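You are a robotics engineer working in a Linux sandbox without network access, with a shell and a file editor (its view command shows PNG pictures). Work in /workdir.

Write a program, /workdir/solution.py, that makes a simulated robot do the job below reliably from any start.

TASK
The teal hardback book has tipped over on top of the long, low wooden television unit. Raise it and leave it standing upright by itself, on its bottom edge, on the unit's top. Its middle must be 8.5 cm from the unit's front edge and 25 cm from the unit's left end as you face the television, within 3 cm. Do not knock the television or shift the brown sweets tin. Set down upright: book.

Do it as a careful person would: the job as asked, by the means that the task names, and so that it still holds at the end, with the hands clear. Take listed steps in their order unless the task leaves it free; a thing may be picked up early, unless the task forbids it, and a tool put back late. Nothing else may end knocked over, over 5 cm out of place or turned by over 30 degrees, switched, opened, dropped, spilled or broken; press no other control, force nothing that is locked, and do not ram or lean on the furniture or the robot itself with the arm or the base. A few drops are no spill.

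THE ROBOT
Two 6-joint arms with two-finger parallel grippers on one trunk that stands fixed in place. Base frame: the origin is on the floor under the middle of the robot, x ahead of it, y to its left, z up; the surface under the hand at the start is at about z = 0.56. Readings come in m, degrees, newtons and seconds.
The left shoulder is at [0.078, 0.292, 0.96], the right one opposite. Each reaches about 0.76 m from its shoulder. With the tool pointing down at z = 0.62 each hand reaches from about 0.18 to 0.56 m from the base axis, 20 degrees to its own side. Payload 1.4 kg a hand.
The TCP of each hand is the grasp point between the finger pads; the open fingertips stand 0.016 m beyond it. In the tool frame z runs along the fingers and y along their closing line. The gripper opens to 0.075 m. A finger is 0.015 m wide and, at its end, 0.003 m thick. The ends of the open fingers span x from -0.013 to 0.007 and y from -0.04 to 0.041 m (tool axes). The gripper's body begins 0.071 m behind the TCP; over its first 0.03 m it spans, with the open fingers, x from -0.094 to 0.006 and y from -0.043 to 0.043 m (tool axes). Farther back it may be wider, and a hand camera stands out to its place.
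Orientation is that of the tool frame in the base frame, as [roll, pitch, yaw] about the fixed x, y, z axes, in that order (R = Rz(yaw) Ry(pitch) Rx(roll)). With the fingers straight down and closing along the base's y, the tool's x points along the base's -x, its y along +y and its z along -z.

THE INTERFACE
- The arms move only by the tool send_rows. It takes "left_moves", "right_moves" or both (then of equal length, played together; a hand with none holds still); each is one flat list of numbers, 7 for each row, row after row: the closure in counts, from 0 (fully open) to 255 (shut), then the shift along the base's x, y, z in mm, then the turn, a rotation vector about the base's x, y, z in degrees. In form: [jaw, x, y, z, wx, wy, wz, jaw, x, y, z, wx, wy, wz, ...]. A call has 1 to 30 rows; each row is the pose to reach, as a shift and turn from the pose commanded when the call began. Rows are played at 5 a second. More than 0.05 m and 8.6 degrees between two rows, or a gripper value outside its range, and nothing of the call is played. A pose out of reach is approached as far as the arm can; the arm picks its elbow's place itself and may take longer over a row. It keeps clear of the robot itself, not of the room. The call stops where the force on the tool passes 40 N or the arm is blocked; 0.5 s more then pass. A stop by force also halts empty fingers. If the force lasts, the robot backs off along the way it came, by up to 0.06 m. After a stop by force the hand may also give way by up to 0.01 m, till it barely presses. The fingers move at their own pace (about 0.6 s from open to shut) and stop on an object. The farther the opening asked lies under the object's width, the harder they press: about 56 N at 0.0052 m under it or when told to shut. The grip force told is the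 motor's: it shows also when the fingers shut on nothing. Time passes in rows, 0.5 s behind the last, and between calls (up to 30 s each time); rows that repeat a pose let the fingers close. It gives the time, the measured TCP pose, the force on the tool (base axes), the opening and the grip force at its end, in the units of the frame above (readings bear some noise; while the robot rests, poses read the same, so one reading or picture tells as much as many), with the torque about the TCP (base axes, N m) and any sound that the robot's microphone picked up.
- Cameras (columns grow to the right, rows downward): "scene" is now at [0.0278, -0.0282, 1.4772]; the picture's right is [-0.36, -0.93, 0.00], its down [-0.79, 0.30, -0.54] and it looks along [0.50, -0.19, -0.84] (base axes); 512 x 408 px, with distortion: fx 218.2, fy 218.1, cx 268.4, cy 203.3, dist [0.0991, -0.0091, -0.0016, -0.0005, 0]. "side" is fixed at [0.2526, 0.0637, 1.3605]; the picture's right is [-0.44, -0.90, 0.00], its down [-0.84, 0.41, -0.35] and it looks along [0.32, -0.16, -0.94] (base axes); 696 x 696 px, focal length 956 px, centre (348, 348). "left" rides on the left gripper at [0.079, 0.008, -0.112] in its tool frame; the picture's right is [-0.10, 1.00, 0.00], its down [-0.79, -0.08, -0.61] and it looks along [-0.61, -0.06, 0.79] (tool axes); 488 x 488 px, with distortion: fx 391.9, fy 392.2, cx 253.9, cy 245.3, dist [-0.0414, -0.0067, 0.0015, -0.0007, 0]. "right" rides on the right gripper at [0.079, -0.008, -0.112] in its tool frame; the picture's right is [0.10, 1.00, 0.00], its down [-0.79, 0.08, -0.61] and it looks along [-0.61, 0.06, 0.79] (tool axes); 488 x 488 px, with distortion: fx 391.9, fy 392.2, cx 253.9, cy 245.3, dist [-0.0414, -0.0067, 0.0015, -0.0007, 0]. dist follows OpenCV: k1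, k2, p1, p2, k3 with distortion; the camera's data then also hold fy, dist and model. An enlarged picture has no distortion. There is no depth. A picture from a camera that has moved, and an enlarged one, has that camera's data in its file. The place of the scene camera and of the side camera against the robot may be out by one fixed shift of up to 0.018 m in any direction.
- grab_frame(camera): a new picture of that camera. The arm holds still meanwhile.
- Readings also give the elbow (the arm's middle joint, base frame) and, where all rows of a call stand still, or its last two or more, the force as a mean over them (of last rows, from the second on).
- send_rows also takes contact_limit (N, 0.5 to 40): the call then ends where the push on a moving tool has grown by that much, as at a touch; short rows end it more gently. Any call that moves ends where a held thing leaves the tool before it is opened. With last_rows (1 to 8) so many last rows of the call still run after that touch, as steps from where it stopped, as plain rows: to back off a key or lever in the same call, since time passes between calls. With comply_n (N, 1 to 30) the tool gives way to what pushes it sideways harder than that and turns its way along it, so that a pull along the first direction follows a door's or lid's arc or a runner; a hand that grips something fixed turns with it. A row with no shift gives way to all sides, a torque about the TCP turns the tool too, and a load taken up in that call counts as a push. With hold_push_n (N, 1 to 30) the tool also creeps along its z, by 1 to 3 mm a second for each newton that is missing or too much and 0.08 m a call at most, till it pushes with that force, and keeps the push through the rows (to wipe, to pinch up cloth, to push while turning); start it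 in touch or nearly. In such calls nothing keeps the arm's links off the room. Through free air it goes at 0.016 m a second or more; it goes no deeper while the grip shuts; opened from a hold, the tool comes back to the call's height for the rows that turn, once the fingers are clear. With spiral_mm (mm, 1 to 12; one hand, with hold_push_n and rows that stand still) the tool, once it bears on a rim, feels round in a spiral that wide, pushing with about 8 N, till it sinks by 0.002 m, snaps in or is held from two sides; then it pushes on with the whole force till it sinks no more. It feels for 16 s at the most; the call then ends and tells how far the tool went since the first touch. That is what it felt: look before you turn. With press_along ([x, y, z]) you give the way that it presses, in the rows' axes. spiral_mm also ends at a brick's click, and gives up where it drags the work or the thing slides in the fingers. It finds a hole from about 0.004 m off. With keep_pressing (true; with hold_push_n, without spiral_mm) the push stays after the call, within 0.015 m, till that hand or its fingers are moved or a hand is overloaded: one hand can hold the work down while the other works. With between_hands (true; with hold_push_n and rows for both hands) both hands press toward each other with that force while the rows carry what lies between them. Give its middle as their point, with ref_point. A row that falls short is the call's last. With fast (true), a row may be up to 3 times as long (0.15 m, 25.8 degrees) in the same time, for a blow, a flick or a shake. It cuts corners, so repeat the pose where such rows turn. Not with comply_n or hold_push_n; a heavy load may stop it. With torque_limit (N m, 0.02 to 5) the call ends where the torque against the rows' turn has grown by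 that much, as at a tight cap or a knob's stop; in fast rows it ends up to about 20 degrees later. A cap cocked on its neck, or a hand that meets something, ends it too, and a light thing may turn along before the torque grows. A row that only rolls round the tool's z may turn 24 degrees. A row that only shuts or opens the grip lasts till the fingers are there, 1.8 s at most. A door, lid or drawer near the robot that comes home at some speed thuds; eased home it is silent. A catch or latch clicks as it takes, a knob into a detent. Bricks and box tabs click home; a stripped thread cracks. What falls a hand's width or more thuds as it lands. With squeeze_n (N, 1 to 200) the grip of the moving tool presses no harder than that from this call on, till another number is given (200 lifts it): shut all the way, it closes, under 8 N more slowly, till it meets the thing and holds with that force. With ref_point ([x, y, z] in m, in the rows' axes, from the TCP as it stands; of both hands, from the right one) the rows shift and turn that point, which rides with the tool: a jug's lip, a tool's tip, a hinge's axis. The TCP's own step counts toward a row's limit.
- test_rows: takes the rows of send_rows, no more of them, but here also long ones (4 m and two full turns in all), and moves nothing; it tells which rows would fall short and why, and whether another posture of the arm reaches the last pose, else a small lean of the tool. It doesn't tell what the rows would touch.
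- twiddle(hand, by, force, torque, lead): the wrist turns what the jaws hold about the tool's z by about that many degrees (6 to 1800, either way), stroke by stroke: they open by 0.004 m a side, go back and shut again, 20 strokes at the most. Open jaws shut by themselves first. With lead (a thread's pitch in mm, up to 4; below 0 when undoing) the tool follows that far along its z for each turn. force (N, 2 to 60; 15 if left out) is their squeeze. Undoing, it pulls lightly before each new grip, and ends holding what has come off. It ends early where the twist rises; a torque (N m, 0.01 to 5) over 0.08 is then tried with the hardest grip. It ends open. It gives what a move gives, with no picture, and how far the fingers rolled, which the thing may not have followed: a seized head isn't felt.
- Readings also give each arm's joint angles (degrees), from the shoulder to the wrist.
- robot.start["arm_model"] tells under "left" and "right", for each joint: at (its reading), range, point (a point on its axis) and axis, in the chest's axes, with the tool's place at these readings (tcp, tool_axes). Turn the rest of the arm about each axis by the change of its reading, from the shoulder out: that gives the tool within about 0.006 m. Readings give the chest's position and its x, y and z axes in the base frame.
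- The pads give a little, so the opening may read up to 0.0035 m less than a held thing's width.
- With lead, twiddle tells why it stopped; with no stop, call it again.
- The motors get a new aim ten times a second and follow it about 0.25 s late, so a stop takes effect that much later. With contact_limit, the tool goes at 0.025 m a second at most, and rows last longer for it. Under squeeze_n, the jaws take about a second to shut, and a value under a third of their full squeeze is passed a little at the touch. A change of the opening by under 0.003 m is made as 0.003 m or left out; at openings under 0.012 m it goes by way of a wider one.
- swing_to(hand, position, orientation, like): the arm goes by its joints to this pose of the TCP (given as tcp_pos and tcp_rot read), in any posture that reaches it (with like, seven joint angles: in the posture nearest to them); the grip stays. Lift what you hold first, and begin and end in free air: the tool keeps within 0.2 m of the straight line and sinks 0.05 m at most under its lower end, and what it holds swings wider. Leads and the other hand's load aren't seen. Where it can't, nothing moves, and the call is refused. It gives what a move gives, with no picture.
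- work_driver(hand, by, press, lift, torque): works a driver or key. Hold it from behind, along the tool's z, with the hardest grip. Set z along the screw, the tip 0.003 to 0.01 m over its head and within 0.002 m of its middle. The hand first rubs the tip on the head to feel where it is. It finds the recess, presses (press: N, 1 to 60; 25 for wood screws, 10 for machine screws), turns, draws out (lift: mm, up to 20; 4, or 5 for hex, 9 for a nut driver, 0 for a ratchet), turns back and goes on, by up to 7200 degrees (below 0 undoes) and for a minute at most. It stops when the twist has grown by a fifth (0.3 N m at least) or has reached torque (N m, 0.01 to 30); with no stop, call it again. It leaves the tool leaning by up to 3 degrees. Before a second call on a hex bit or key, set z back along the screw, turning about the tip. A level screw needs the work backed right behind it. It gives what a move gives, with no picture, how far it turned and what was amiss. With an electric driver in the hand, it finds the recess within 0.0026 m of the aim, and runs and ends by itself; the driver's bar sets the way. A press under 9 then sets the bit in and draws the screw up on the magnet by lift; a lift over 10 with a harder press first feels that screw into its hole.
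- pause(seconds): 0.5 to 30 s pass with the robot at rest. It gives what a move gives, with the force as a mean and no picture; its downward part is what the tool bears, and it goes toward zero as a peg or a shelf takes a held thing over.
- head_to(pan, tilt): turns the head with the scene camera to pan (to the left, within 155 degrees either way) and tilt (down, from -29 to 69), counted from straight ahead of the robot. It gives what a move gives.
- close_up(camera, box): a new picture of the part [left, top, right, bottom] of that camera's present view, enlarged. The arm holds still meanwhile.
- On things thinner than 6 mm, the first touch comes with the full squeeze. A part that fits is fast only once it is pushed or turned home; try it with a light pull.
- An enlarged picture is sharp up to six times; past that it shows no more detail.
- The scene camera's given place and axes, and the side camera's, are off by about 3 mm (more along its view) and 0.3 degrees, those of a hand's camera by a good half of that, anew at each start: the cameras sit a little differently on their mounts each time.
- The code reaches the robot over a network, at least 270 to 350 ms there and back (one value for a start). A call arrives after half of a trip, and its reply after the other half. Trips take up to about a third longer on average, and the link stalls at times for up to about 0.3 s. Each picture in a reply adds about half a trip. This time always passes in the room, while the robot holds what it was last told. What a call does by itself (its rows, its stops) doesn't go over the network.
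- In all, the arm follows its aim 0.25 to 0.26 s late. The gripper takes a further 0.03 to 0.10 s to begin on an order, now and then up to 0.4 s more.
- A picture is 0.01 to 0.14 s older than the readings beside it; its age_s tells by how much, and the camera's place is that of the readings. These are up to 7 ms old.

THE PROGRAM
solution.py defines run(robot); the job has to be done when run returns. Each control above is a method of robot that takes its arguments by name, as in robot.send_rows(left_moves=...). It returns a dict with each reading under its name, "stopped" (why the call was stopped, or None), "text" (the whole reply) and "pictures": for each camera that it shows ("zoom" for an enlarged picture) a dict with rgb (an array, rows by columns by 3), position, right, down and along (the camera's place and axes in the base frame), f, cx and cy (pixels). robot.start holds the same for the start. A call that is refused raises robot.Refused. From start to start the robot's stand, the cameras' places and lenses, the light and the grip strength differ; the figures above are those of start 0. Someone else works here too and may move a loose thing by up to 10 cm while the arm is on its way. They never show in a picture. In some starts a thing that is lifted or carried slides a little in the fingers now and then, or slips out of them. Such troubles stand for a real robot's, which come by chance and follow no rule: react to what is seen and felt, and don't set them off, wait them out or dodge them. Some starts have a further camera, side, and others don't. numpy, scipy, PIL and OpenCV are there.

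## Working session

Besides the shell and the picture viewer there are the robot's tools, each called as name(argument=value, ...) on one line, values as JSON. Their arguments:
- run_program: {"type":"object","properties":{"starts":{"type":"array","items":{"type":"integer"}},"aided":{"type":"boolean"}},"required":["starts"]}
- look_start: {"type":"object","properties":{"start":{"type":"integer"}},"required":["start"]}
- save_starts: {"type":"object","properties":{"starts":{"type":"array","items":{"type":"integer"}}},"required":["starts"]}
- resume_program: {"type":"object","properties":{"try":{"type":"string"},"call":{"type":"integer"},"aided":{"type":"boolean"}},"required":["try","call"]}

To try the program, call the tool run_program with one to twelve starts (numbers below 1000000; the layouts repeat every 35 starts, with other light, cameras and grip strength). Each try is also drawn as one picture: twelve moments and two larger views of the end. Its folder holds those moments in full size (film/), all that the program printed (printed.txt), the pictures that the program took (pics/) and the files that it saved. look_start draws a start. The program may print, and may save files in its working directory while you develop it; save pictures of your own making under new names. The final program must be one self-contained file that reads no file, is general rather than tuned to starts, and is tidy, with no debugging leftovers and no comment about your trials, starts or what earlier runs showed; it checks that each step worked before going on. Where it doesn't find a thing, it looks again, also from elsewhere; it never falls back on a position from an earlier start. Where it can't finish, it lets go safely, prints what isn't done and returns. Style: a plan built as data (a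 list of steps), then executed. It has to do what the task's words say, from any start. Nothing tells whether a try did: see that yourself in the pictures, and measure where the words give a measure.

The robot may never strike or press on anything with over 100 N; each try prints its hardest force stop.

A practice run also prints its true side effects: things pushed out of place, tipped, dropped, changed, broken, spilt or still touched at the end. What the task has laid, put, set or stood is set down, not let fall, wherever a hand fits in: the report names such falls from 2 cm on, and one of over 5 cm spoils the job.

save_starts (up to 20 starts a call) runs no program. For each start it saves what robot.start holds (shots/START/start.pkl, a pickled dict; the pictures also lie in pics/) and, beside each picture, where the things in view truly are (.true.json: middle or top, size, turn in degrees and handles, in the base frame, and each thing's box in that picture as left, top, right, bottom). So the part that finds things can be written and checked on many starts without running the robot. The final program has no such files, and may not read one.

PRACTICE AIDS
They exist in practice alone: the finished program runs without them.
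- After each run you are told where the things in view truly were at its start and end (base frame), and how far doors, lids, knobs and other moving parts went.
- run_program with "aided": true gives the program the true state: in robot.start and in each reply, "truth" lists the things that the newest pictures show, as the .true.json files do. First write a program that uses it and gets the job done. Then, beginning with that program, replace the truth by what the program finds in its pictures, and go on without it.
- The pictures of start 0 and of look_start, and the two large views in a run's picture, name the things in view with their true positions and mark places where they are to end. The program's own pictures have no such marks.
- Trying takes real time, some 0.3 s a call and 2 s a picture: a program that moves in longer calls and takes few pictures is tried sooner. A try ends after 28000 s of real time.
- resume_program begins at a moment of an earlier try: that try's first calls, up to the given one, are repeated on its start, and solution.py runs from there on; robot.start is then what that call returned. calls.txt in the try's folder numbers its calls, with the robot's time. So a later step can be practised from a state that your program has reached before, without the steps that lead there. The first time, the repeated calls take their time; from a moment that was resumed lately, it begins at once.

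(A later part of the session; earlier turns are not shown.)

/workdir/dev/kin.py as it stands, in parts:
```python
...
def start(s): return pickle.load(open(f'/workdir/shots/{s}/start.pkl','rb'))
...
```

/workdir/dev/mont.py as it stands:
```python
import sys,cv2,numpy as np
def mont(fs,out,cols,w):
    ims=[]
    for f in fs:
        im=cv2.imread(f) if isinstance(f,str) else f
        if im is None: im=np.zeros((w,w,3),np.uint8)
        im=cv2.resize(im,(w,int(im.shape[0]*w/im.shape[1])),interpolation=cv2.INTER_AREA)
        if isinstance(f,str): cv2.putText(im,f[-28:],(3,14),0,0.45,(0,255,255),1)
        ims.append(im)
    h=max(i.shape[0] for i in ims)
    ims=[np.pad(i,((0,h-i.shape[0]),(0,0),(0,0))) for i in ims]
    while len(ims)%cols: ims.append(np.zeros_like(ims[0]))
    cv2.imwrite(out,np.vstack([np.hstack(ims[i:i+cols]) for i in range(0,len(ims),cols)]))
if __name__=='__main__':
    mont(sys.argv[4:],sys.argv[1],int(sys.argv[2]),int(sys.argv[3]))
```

View /workdir/dev/m1.png

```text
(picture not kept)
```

```bash
cd /workdir/dev; cat > base0.py <<'E'
import numpy as np, pickle, cv2
from scipy.spatial.transform import Rotation as Rot
np.set_printoptions(precision=3,suppress=True,linewidth=200)
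Z=np.array([0,0,1.])
def rot(axis,deg):
    axis=np.asarray(axis,float); return Rot.from_rotvec(axis/np.linalg.norm(axis)*np.radians(deg)).as_matrix()
def rv(R): return np.degrees(Rot.from_matrix(R).as_rotvec())
LO=np.array([-148,-88,2,-88,2,-118.]); HI=np.array([173,118,175,88,178,118.])
FORE=np.hypot(.245,.06); FA=np.degrees(np.arctan2(.06,.245))
def ik(hand,p,R):
    sg=1 if hand=='right' else -1
    base=np.array([.06,-.3*sg,.96]); x,y,z=R.T
    W=p-.1663*z-.044*x
    az=np.arctan2(W[1]-base[1],W[0]-base[0])
    er=np.array([np.cos(az),np.sin(az),0]); n=np.array([-er[1],er[0],0])
    yaw=np.degrees(np.arcsin(np.clip(z@n,-1,1))); pitch=np.arctan2(-z[2],z@er)
    d=np.cos(pitch)*er-np.sin(pitch)*Z; P4=W-.074*d
    r=(P4-base)@er-.02; h=P4[2]-base[2]; D=np.hypot(r,h); stretch=.264+FORE-D
    Dc=max(min(D,.264+FORE-1e-6),.02)
    a1=np.arccos(np.clip((.264**2+Dc**2-FORE**2)/(2*.264*Dc),-1,1)); a2=np.arccos(np.clip((.264**2+FORE**2-Dc**2)/(2*.264*FORE),-1,1))
    q2=90-np.degrees(np.arctan2(h,r)+a1); q3=180-np.degrees(a2)+FA
    q4=(np.degrees(pitch)-(q2+q3-90)+180)%360-180
    x0=np.cross(n,d); y0=np.cross(z,x0); roll=np.degrees(np.arctan2(x@y0,x@x0))
    q=np.array([sg*np.degrees(az),q2,q3,q4,90-sg*yaw,sg*roll])
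    return q,min((q-LO).min(),(HI-q).min(),stretch*500)
def fk(hand,q):
    sg=1 if hand=='right' else -1
    R=rot(Z,sg*q[0]); p=np.array([.06,-.3*sg,.96])+R@[.02,0,0]
    R=R@rot([0,1,0],q[1]); p=p+R@[0,0,.264]
    R=R@rot([0,1,0],q[2]-90); p=p+R@[.245,0,.06]
    R=R@rot([0,1,0],q[3]); p=p+R@[.074,0,0]
    R=R@rot(Z,sg*(90-q[4]))@rot([1,0,0],sg*q[5])@rot([0,1,0],90)
    return p+R@[.044,0,.1663],R
class Arm:
    def __init__(s,robot,hand): s.robot,s.hand,s.jaw=robot,hand,0; s.read(robot.start)
    def read(s,r):
        s.r=r; h=s.hand; s.p=np.array(r[h+'_tcp_pos']); s.R=Rot.from_euler('xyz',r[h+'_tcp_rot'],degrees=True).as_matrix(); s.q=np.delete(r[h+'_joint angles'],2); s.width=r[h+'_gripper_width']; s.f=np.array(r.get(h+'_mean force',r[h+'_contact_force']))
        return r
    def follow(s,poses,**kw):
        p0,R0=s.p,s.R
        for i in range(0,len(poses),30):
            rows=[]
            for p,R in poses[i:i+30]: rows+=[s.jaw,*((p-p0)*1000),*rv(R@R0.T)]
            r=s.read(s.robot.send_rows(**{s.hand+'_moves':[float(x) for x in rows]},**kw)); p0,R0=p,R
            if r['stopped']: print('stopped',r['stopped']); return False
        return True
    def line(s,p,R,step=.015,turn=4,**kw):
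        v=rv(R@s.R.T); n=int(max(1,np.ceil(np.linalg.norm(p-s.p)/step),np.ceil(np.linalg.norm(v)/turn)))
        return s.follow([(s.p+(p-s.p)*k/n,Rot.from_rotvec(np.radians(v)*k/n).as_matrix()@s.R) for k in range(1,n+1)],**kw)
    def joints(s,p,R):
        q1=ik(s.hand,p,R)[0]; q0=ik(s.hand,s.p,s.R)[0]; n=int(np.abs(q1-q0).max()/3)+2
        return s.follow([fk(s.hand,q0+(q1-q0)*k/n) for k in range(1,n+1)])
    def settle(s,p,R,n=2):
        for k in range(n):
            print('  err',(p-s.p)*1000,rv(R@s.R.T))
            if np.linalg.norm(p-s.p)<.003 and np.linalg.norm(rv(R@s.R.T))<1: return
            s.line(p,R)
        print('  err',(p-s.p)*1000,rv(R@s.R.T))
    def grip(s,jaw,n=4,**kw):
        s.jaw=jaw; s.follow([(s.p,s.R)]*n,**kw)
def proj(c,P):
    d=np.array(P)-c['position']; return c['cx']+c['f']*(d@c['right'])/(d@c['along']), c['cy']+c['f']*(d@c['down'])/(d@c['along'])
def frames(robot):
    b=[t for t in robot.start['truth'] if t['name']=='book'][0]; yaw=b['yaw']+.4
    A=-np.array([np.cos(np.radians(yaw)),np.sin(np.radians(yaw)),0]); B=np.cross(Z,A)
    O=np.array(b['centre'])-.164*A-.101*B; O[2]=.56; U=np.c_[A,B,Z]
    th=np.radians(18.5); w=np.array([np.cos(th),0,-np.sin(th)]); h=np.array([0,-1.,0])
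    return O,U,np.array(b['centre']),U@np.c_[w,h,np.cross(w,h)]
def grasp(phi,flip):
    z=np.array([np.sin(np.radians(phi)),-np.cos(np.radians(phi)),0]); y=np.array([0,0,flip*1.]); return np.c_[np.cross(y,z),y,z]
LOG=[]
def snap(robot,arm,tag,C,cams=('hand','zoom','side')):
    out=dict(tag=tag,p=arm.p,R=arm.R,q=arm.q,hand=arm.hand)
    for c in cams:
        if c=='zoom':
            cam=robot.scene; u,v=proj(cam,C); w=.27*cam['f']
            r=robot.close_up(camera='scene',box=[int(u-w),int(v-w*.8),int(u+w),int(v+w*.8)])
        else: r=robot.grab_frame(camera=arm.hand if c=='hand' else c)
        out[c]=list(r['pictures'].values())[0]
        b=[t for t in r.get('truth',[]) if t['name']=='book']
        if b: out['truth']=b[0]
    t=out.get('truth',{})
    print(tag,'p',arm.p,'q',arm.q,'w',arm.width,'f',arm.f,'tq',arm.r[arm.hand+'_wrist_torque'],t.get('centre'),t.get('yaw'),t.get('tilt'),t.get('foot_top_z'),[x['centre'] for x in r.get('truth',[]) if x['name']=='sweets tin'])
    LOG.append(out); pickle.dump(LOG,open('log.pkl','wb'))
def aim_head(robot,C):
    d=C-robot.start['pictures']['scene']['position']
    robot.head_to(pan=float(np.degrees(np.arctan2(d[1],d[0]))),tilt=float(np.degrees(np.arctan2(-d[2],np.hypot(d[0],d[1])))))
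    robot.scene=robot.grab_frame(camera='scene')['pictures']['scene']
E
cat > e1.py <<'E'
def run(robot):
    O,U,C,Bk=frames(robot); aim_head(robot,C+[0,0,.05])
    arm=Arm(robot,'left'); G=grasp(27,1); g=np.array([-.03,.1175-.025,0])
    R=Bk@G; p=C+Bk@g
    print(ik('left',p,R))
    pre=p-.06*R[:,2]
    hi=pre+[0,0,.07]; Rh=rot(-Bk[:,0],15)@R
    print(ik('left',hi,Rh),ik('left',pre,R))
    arm.joints(hi,Rh); arm.settle(hi,Rh); snap(robot,arm,'hi',C)
    arm.line(pre,R); arm.settle(pre,R); snap(robot,arm,'pre',C)
    arm.line(p,R,step=.008); arm.settle(p,R); arm.read(robot.pause(seconds=1)); snap(robot,arm,'in',C)
    arm.grip(255,8); arm.read(robot.pause(seconds=1)); snap(robot,arm,'shut',C)
    arm.line(arm.p+[0,0,.07],arm.R,step=.008); arm.read(robot.pause(seconds=1)); snap(robot,arm,'lift',C)
    best=max(range(0,360,5),key=lambda gam: ik('left',*place(O,U,gam,G,g,.05))[1])
    p2,R2=place(O,U,best,G,g,.06); print(best,ik('left',p2,R2))
    v=rv(R2@arm.R.T); p1,R1=arm.p,arm.R
    pm,Rm=(p1+p2)/2+[0,0,.03],Rot.from_rotvec(np.radians(v)/2).as_matrix()@R1
    print(ik('left',pm,Rm))
    arm.line(pm,Rm); snap(robot,arm,'mid',C)
    arm.line(p2,R2); arm.settle(p2,R2); arm.read(robot.pause(seconds=1)); snap(robot,arm,'up',C+[0,0,.08])
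    for k in range(9):
        arm.line(arm.p-[0,0,.01],arm.R,step=.005); arm.read(robot.pause(seconds=.5)); print('down',arm.p,rv(arm.R@R2.T),arm.f)
    snap(robot,arm,'down',C+[0,0,.08])
    for j in (135,120,100,60,0): arm.grip(j,3); print(j,arm.width)
    snap(robot,arm,'open',C+[0,0,.08])
    arm.line(arm.p+[0,0,.09]-.02*arm.R[:,2],arm.R); snap(robot,arm,'end',C+[0,0,.08])
def place(O,U,gam,G,g,dz):
    w2=np.array([np.cos(np.radians(gam)),np.sin(np.radians(gam)),0]); B2=np.c_[w2,Z,np.cross(w2,Z)]
    return O+U@(np.array([.25,.085,.1175+dz])+B2@g),U@B2@G
E
cat base0.py e1.py > ../solution.py; python3 -c "
exec(open('base0.py').read())
for h in ('left','right'):
    q=np.array([10,40,80,-30,60,50.]); print(ik(h,*fk(h,q)))"
```

```text
(array([ 10.,  40.,  80., -30.,  60.,  50.]), np.float64(41.91242147295657))
(array([ 10.,  40.,  80., -30.,  60.,  50.]), np.float64(41.91242147295657))
```

run_program(starts=[1], aided=true)

```text
start 1: the program ran to its end; ended at 87 s after 72 calls; force stops 0; side effects: none; picture: runs/005_start1/film.png
truly, at the start (base frame, m): book middle [0.593, 0.126, 0.6], turned 51.0 degrees; television middle [0.312, -0.4, 0.8], turned -129.0 degrees; television plug middle [0.751, -0.177, 0.78], turned -129.0 degrees; television cord middle [0.612, -0.266, 0.592]; sweets tin middle [0.681, 0.163, 0.577], turned 141.0 degrees
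truly, at the end (base frame, m): book middle [0.546, 0.137, 0.64], turned -11.0 degrees; television middle [0.312, -0.4, 0.8], turned -129.0 degrees; sweets tin middle [0.681, 0.163, 0.577], turned 141.0 degrees; television plug middle [0.751, -0.177, 0.78], turned -129.0 degrees; television cord middle [0.612, -0.266, 0.592]
truly, parts that move: toy cupboard left door turns from 0 (shut) to 100 (open) degrees: 0 at the start, 0 to 0 on the way, 0 at the end; toy cupboard right door turns from 0 (shut) to 100 (open) degrees: 0 at the start, 0 to 0 on the way, 0 at the end
 47.4] w 0.075 f [-0.48 -0.08 -1.48] tq [0.01, -0.03, 0.01] [0.593, 0.126, 0.6] 51.0 90 [0.56, 0.641] [[0.681, 0.163, 0.577]]
shut p [0.536 0.205 0.6  ] q [ -8.9 102.2  67.1 -50.4  20.   47.6] w 0.0319 f [-2.63  0.19 -0.22] tq [-0.2, -0.03, -0.01] [0.593, 0.125, 0.602] 52.0 90 [0.56, 0.643] [[0.681, 0.163, 0.577]]
lift p [0.523 0.204 0.637] q [ -8.8  89.   85.  -48.3  24.1  47.3] w 0.0319 f [  2.45  -0.1  -13.05] tq [0.53, 0.47, -0.15] [0.584, 0.128, 0.629] 76.0 84 [0.58, 0.678] [[0.681, 0.163, 0.577]]
170 (array([ 42.378,  56.379,  64.462,  55.998, 116.828, -96.976]), np.float64(21.024265565781363))
(array([ 14.337,  69.41 ,  46.968,  65.124,  58.6  , -55.658]), np.float64(10.756623430998037))
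mid p [0.537 0.168 0.741] q [  3.8  87.3  22.   77.2  42.  -53.4] w 0.032 f [ 5.8  0.9 -6.3] tq [0.2, -0.06, 0.19] [0.55, 0.07, 0.673] 25.0 70 [0.56, 0.785] [[0.681, 0.163, 0.577]]
  err [ -31.661 -108.968   79.7  ] [ 58.685 -43.04  -74.787]
  err [-31.661 -87.868  60.4  ] [ 52.53  -37.359 -63.567]
  err [-17.361 -28.168  18.3  ] [ 24.625 -15.759 -29.659]
up p [0.522 0.077 0.812] q [ 30.   68.   37.   74.2  88.2 -78.2] w 0.0319 f [ 8.32 -3.85 -0.83] tq [-0.23, -0.28, 0.1] [0.518, 0.024, 0.702] -17.0 40 [0.56, 0.845] [[0.681, 0.163, 0.577]]
down [0.521 0.077 0.811] [-24.68   15.676  29.637] [ 7.11 -2.94 -0.25]
down [0.521 0.077 0.811] [-24.68   15.676  29.637] [ 6.81 -3.2   0.12]
down [0.521 0.077 0.811] [-24.68   15.676  29.637] [ 6.74 -2.88 -0.25]
down [0.521 0.077 0.811] [-24.68   15.676  29.637] [ 6.8  -3.09 -0.13]
down [0.521 0.077 0.811] [-24.68   15.676  29.637] [ 6.9  -3.02 -0.32]
down [0.521 0.077 0.811] [-24.68   15.676  29.637] [ 6.58 -3.29 -0.49]
down [0.521 0.077 0.811] [-24.68   15.676  29.637] [ 6.96 -3.19 -0.3 ]
down [0.521 0.077 0.811] [-24.68   15.676  29.637] [ 6.82 -3.18 -0.58]
down [0.521 0.077 0.811] [-24.68   15.676  29.637] [ 6.63 -3.39 -0.77]
down p [0.521 0.077 0.811] q [ 30.   67.6  37.8  73.7  88.2 -78.2] w 0.0319 f [ 6.63 -3.39 -0.77] tq [-0.19, -0.22, 0.16] [0.517, 0.024, 0.702] -17.0 40 [0.56, 0.845] [[0.681, 0.163, 0.577]]
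135 0.035
120 0.0401
100 0.0461
60 0.0571
0 0.075
open p [0.507 0.085 0.809] q [ 30.2  67.6  38.5  77.   88.6 -78.5] w 0.075 f [ 6.41 -3.2  -0.2 ] tq [0.06, -0.01, 0.01] [0.546, 0.137, 0.64] -11.0 90 [0.56, 0.72] [[0.681, 0.163, 0.577]]
end p [0.504 0.087 0.859] q [ 30.2  67.5  27.6  88.   88.7 -78.4] w 0.075 f [-9.1  7.  -1.9] tq [0.02, -0.08, 0.05] [0.546, 0.137, 0.64] -11.0 90 [0.56, 0.72] [[0.681, 0.163, 0.577]]
```

```bash
cd /workdir; head -16 runs/005_start1/printed.txt | cut -c1-260; cat > dev/sheet.py <<'E'
import sys,pickle,cv2,numpy as np
sys.path.insert(0,'/workdir/dev')
from mont import mont
L=pickle.load(open(sys.argv[1]+'/log.pkl','rb')); cams=sys.argv[2].split(','); tags=sys.argv[3].split(',') if len(sys.argv)>3 and sys.argv[3]!='all' else None
w=int(sys.argv[4]) if len(sys.argv)>4 else 330
L=[l for l in L if not tags or l['tag'] in tags]
ims=[]
for c in cams:
    for l in L:
        im=cv2.resize(np.ascontiguousarray(l[c]['rgb'][...,::-1]),None,fx=w/l[c]['rgb'].shape[1],fy=w/l[c]['rgb'].shape[1],interpolation=cv2.INTER_AREA) if c in l else np.zeros((w,w,3),np.uint8)
        cv2.putText(im,l['tag'],(3,14),0,.5,(0,255,255),1); ims.append(im)
mont(ims,'/workdir/dev/m1.png',min(len(L),2000//w),w)
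E
ls runs/005_start1; python3 dev/sheet.py runs/005_start1 side,zoom,hand hi,pre,in,lift,mid,up
```

```text
(array([ -9.034, 101.366,  67.295, -51.628,  18.478,  47.574]), np.float64(16.478097577944936))
(array([-15.218,  72.402,  92.303, -15.9  ,  25.091,  23.175]), np.float64(23.091353491358205)) (array([-16.491,  95.282,  74.844, -37.56 ,  12.296,  31.495]), np.float64(10.295721440212532))
  err [-0.406  1.584 -2.538] [-0.496  0.141  0.001]
  err [-1.106 -0.116 -0.638] [-0.054  0.126 -0.029]
hi p [0.514 0.26  0.689] q [-15.2  72.4  92.1 -15.9  25.1  23.2] w 0.075 f [-1.5 -1.4  3.5] tq [0.06, 0.0, 0.02] [0.593, 0.126, 0.6] 51.0 90 [0.56, 0.641] [[0.681, 0.163, 0.577]]
  err [-1.306 -0.816  0.162] [ 0.002  0.085 -0.138]
pre p [0.514 0.26  0.618] q [-16.6  95.5  74.4 -37.7  12.3  31.8] w 0.075 f [-2.3  0.8  4.4] tq [0.05, 0.01, 0.08] [0.593, 0.126, 0.6] 51.0 90 [0.56, 0.641] [[0.681, 0.163, 0.577]]
  err [ 1.659 -4.057  0.319] [ 0.768 -0.241  0.329]
  err [3.959 1.743 5.319] [-0.027 -0.58  -0.022]
  err [2.359 1.543 4.319] [-0.144 -0.304 -0.022]
in p [0.536 0.204 0.605] q [ -8.9 101.9  67.2 -51.6  18.7  47.4] w 0.075 f [-0.48 -0.08 -1.48] tq [0.01, -0.03, 0.01] [0.593, 0.126, 0.6] 51.0 90 [0.56, 0.641] [[0.681, 0.163, 0.577]]
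shut p [0.536 0.205 0.6  ] q [ -8.9 102.2  67.1 -50.4  20.   47.6] w 0.0319 f [-2.63  0.19 -0.22] tq [-0.2, -0.03, -0.01] [0.593, 0.125, 0.602] 52.0 90 [0.56, 0.643] [[0.681, 0.163, 0.577]]
lift p [0.523 0.204 0.637] q [ -8.8  89.   85.  -48.3  24.1  47.3] w 0.0319 f [  2.45  -0.1  -13.05] tq [0.53, 0.47, -0.15] [0.584, 0.128, 0.629] 76.0 84 [0.58, 0.678] [[0.681, 0.163, 0.577]]
170 (array([ 42.378,  56.379,  64.462,  55.998, 116.828, -96.976]), np.float64(21.024265565781363))
(array([ 14.337,  69.41 ,  46.968,  65.124,  58.6  , -55.658]), np.float64(10.756623430998037))
mid p [0.537 0.168 0.741] q [  3.8  87.3  22.   77.2  42.  -53.4] w 0.032 f [ 5.8  0.9 -6.3] tq [0.2, -0.06, 0.19] [0.55, 0.07, 0.673] 25.0 70 [0.56, 0.785] [[0.681, 0.163, 0.577]]
calls.txt
film
film.png
log.pkl
pics
printed.txt
solution.py
```

View /workdir/dev/m1.png

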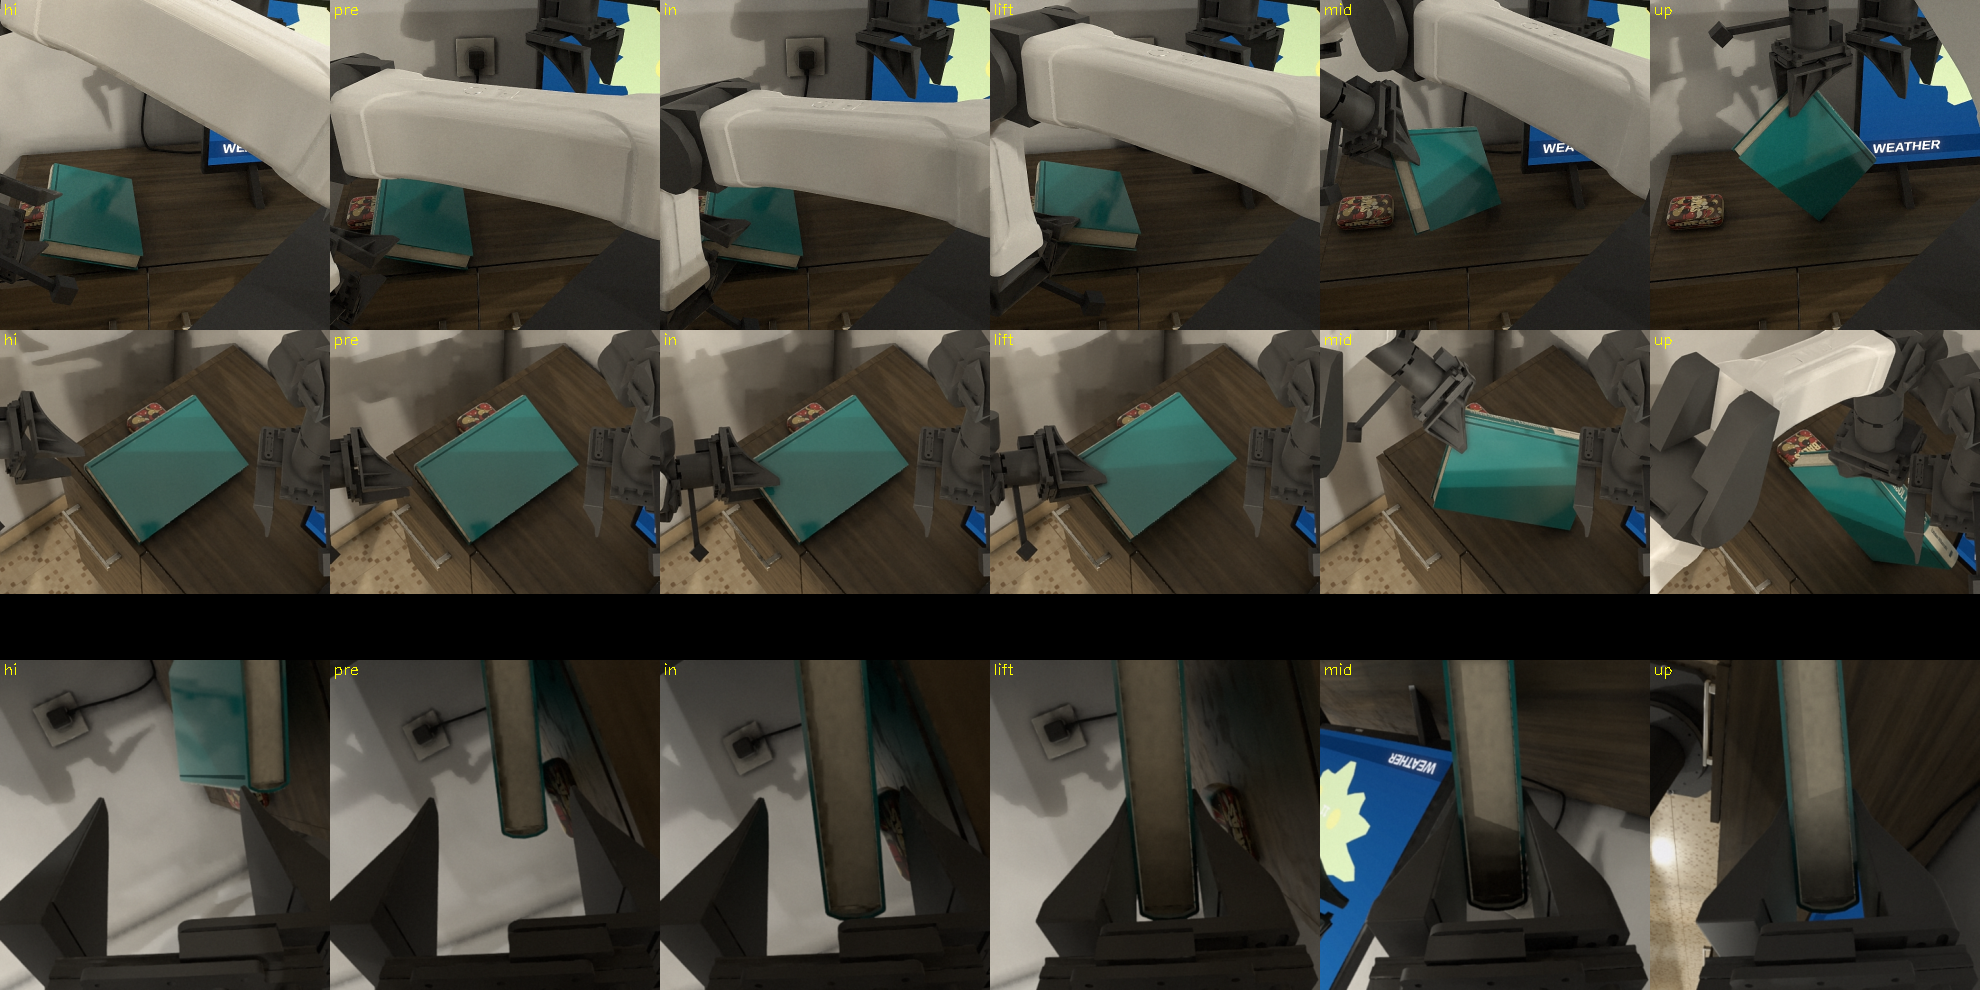

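```bash
cd /workdir/dev; cat > e2.py <<'E'
def run(robot):
    O,U,C,Bk=frames(robot)
    arms=[Arm(robot,h) for h in ('left','right')]
    rows={}
    for a in arms:
        q0=ik(a.hand,a.p,a.R)[0]; q1=np.array([q0[0],-20,120,65,90,q0[5]]); r=[]
        for k in range(1,25):
            p,R=fk(a.hand,q0+(q1-q0)*k/24); r+=[0,*((p-a.p)*1000),*rv(R@a.R.T)]
        rows[a.hand+'_moves']=[float(x) for x in r]
    r=robot.send_rows(**rows)
    print([k for k in r if not k.startswith(('left_','right_'))], r['left_joint angles'], r['right_joint angles'])
    aim_head(robot,C); cam=robot.scene; out=dict(scene=cam,truth=robot.start['truth'])
    u,v=proj(cam,C)
    for name,k in (('near',.2),('wide',.42)):
        w=k*cam['f']; out[name]=robot.close_up(camera='scene',box=[int(u-w),int(v-w*.8),int(u+w),int(v+w*.8)])['pictures']['zoom']
    pickle.dump(out,open('survey.pkl','wb'))
E
cat base0.py e2.py > ../solution.py
```

```text
(no output)
```

run_program(starts=[0,3,5,8,17,24,28,29], aided=true)

```text
start 0: the program ran to its end; ended at 9 s after 5 calls; force stops 0; side effects: none; picture: runs/006_start0/film.png
truly, at the start (base frame, m): book middle [0.597, -0.013, 0.6], turned 39.0 degrees; television middle [0.217, -0.473, 0.8], turned -140.0 degrees; sweets tin middle [0.69, 0.006, 0.577], turned 130.0 degrees; television cord middle [0.537, -0.401, 0.592]
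truly, at the end (base frame, m): book middle [0.597, -0.013, 0.6], turned 39.0 degrees; television middle [0.217, -0.473, 0.8], turned -140.0 degrees
['stopped', 'text', 'time', "left joints allow a turn about the tool's z of", "right joints allow a turn about the tool's z of", 'chest position', 'chest axes', 'head pan, tilt', 'truth', 'pictures'] [23.7, -19.7, 0.0, 119.8, 64.6, 90.0, 23.6] [24.0, -19.6, 0.0, 119.6, 64.7, 90.1, 24.2]

start 3: the program ran to its end; ended at 9 s after 5 calls; force stops 0; side effects: none; picture: runs/006_start3/film.png
truly, at the start (base frame, m): book middle [0.439, -0.394, 0.6], turned 0.0 degrees; television plug middle [0.302, -0.706, 0.78], turned 180.0 degrees; sweets tin middle [0.523, -0.439, 0.577], turned 90.0 degrees; television cord middle [0.145, -0.654, 0.592]
truly, at the end (base frame, m): book middle [0.439, -0.394, 0.6], turned 0.0 degrees; television plug middle [0.302, -0.706, 0.78], turned 180.0 degrees; television middle [-0.148, -0.506, 0.8], turned 180.0 degrees
['stopped', 'text', 'time', "left joints allow a turn about the tool's z of", "right joints allow a turn about the tool's z of", 'chest position', 'chest axes', 'head pan, tilt', 'truth', 'pictures'] [51.4, -19.7, 0.0, 119.6, 64.8, 90.1, 51.2] [-17.6, -19.3, 0.0, 120.3, 64.7, 89.8, -17.5]

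start 5: the program ran to its end; ended at 9 s after 5 calls; force stops 0; side effects: none; picture: runs/006_start5/film.png
truly, at the start (base frame, m): book middle [0.643, -0.033, 0.6], turned 43.0 degrees; television middle [0.289, -0.513, 0.8], turned -137.0 degrees; television plug middle [0.755, -0.355, 0.78], turned -137.0 degrees; television cord middle [0.605, -0.423, 0.592]; sweets tin middle [0.735, -0.008, 0.577], turned 133.0 degrees
truly, at the end (base frame, m): book middle [0.643, -0.033, 0.6], turned 43.0 degrees; television middle [0.289, -0.513, 0.8], turned -137.0 degrees
['stopped', 'text', 'time', "left joints allow a turn about the tool's z of", "right joints allow a turn about the tool's z of", 'chest position', 'chest axes', 'head pan, tilt', 'truth', 'pictures'] [27.6, -19.5, 0.0, 119.7, 64.4, 89.9, 27.2] [13.6, -19.6, 0.0, 119.6, 64.9, 90.1, 13.8]

start 8: the program ran to its end; ended at 9 s after 5 calls; force stops 0; side effects: none; picture: runs/006_start8/film.png
truly, at the start (base frame, m): book middle [0.643, 0.011, 0.6], turned 42.0 degrees; television middle [0.285, -0.467, 0.8], turned -138.0 degrees; television cord middle [0.601, -0.379, 0.592]; television plug middle [0.752, -0.312, 0.78], turned -138.0 degrees
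truly, at the end (base frame, m): book middle [0.643, 0.011, 0.6], turned 42.0 degrees; television middle [0.285, -0.467, 0.8], turned -138.0 degrees
['stopped', 'text', 'time', "left joints allow a turn about the tool's z of", "right joints allow a turn about the tool's z of", 'chest position', 'chest axes', 'head pan, tilt', 'truth', 'pictures'] [20.9, -19.4, 0.0, 119.6, 64.6, 89.8, 21.1] [20.9, -19.8, 0.0, 119.8, 64.6, 90.0, 20.9]

start 17: the program ran to its end; ended at 9 s after 5 calls; force stops 0; side effects: none; picture: runs/006_start17/film.png
truly, at the start (base frame, m): book middle [0.514, -0.392, 0.6], turned 6.0 degrees; television cord middle [0.254, -0.686, 0.592]; television plug middle [0.416, -0.719, 0.78], turned -173.0 degrees; television middle [-0.054, -0.573, 0.8], turned -173.0 degrees; sweets tin middle [0.603, -0.427, 0.577], turned 97.0 degrees; toy cupboard right door middle [0.291, -0.298, 0.332], turned to 0.0 degrees (shut 0.0, open 100.0)
truly, at the end (base frame, m): book middle [0.514, -0.392, 0.6], turned 6.0 degrees; television middle [-0.054, -0.573, 0.8], turned -173.0 degrees; television plug middle [0.416, -0.719, 0.78], turned -173.0 degrees
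truly, parts that move: toy cupboard right door turns from 0 (shut) to 100 (open) degrees: 0 at the start, 0 to 0 on the way, 0 at the end
['stopped', 'text', 'time', "left joints allow a turn about the tool's z of", "right joints allow a turn about the tool's z of", 'chest position', 'chest axes', 'head pan, tilt', 'truth', 'pictures'] [44.0, -19.6, 0.0, 119.6, 64.9, 90.1, 43.8] [-15.3, -19.7, 0.0, 120.4, 64.8, 89.9, -15.4]

start 24: the program ran to its end; ended at 9 s after 5 calls; force stops 0; side effects: none; picture: runs/006_start24/film.png
truly, at the start (base frame, m): book middle [0.416, 0.481, 0.6], turned 95.0 degrees; television middle [0.577, -0.093, 0.8], turned -85.0 degrees; sweets tin middle [0.453, 0.569, 0.577], turned -175.0 degrees; television plug middle [0.739, 0.372, 0.78], turned -85.0 degrees; television cord middle [0.7, 0.211, 0.592]
truly, at the end (base frame, m): book middle [0.416, 0.481, 0.6], turned 95.0 degrees; television middle [0.577, -0.093, 0.8], turned -85.0 degrees
['stopped', 'text', 'time', "left joints allow a turn about the tool's z of", "right joints allow a turn about the tool's z of", 'chest position', 'chest axes', 'head pan, tilt', 'truth', 'pictures'] [-12.5, -19.5, 0.0, 119.5, 64.7, 89.9, -13.1] [51.9, -19.4, 0.0, 119.5, 65.1, 90.5, 51.6]

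start 28: the program ran to its end; ended at 8 s after 5 calls; force stops 0; side effects: none; picture: runs/006_start28/film.png
truly, at the start (base frame, m): book middle [0.627, -0.08, 0.6], turned 39.0 degrees; television middle [0.247, -0.54, 0.8], turned -140.0 degrees; television cord middle [0.568, -0.467, 0.592]; sweets tin middle [0.721, -0.061, 0.577], turned 130.0 degrees; television plug middle [0.722, -0.407, 0.78], turned -140.0 degrees
truly, at the end (base frame, m): book middle [0.627, -0.08, 0.6], turned 39.0 degrees; television middle [0.247, -0.54, 0.8], turned -140.0 degrees
['stopped', 'text', 'time', "left joints allow a turn about the tool's z of", "right joints allow a turn about the tool's z of", 'chest position', 'chest axes', 'head pan, tilt', 'truth', 'pictures'] [23.3, -19.8, 0.0, 119.7, 64.8, 89.9, 22.9] [-0.2, -19.7, 0.0, 120.6, 64.6, 90.0, -0.3]

start 29: the program ran to its end; ended at 9 s after 5 calls; force stops 0; side effects: none; picture: runs/006_start29/film.png
truly, at the start (base frame, m): book middle [0.667, 0.008, 0.6], turned 42.0 degrees; television middle [0.307, -0.468, 0.8], turned -138.0 degrees; television cord middle [0.624, -0.382, 0.592]; sweets tin middle [0.76, 0.031, 0.577], turned 132.0 degrees; television plug middle [0.776, -0.315, 0.78], turned -138.0 degrees
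truly, at the end (base frame, m): book middle [0.667, 0.008, 0.6], turned 42.0 degrees; television middle [0.307, -0.468, 0.8], turned -138.0 degrees
['stopped', 'text', 'time', "left joints allow a turn about the tool's z of", "right joints allow a turn about the tool's z of", 'chest position', 'chest axes', 'head pan, tilt', 'truth', 'pictures'] [25.0, -19.7, 0.0, 119.7, 64.6, 89.8, 24.9] [18.3, -19.9, 0.0, 120.0, 64.4, 90.1, 18.4]
```

```bash
cd /workdir; python3 -c "
import pickle,sys,numpy as np
sys.path.insert(0,'dev')
from mont import mont
ims=[]
for s in (0,3,5,8,17,24,28,29):
    d=pickle.load(open(f'runs/006_start{s}/survey.pkl','rb')); ims.append(np.ascontiguousarray(d['wide']['rgb'][...,::-1]))
mont(ims,'dev/m1.png',4,500)"
```

```text
(no output)
```

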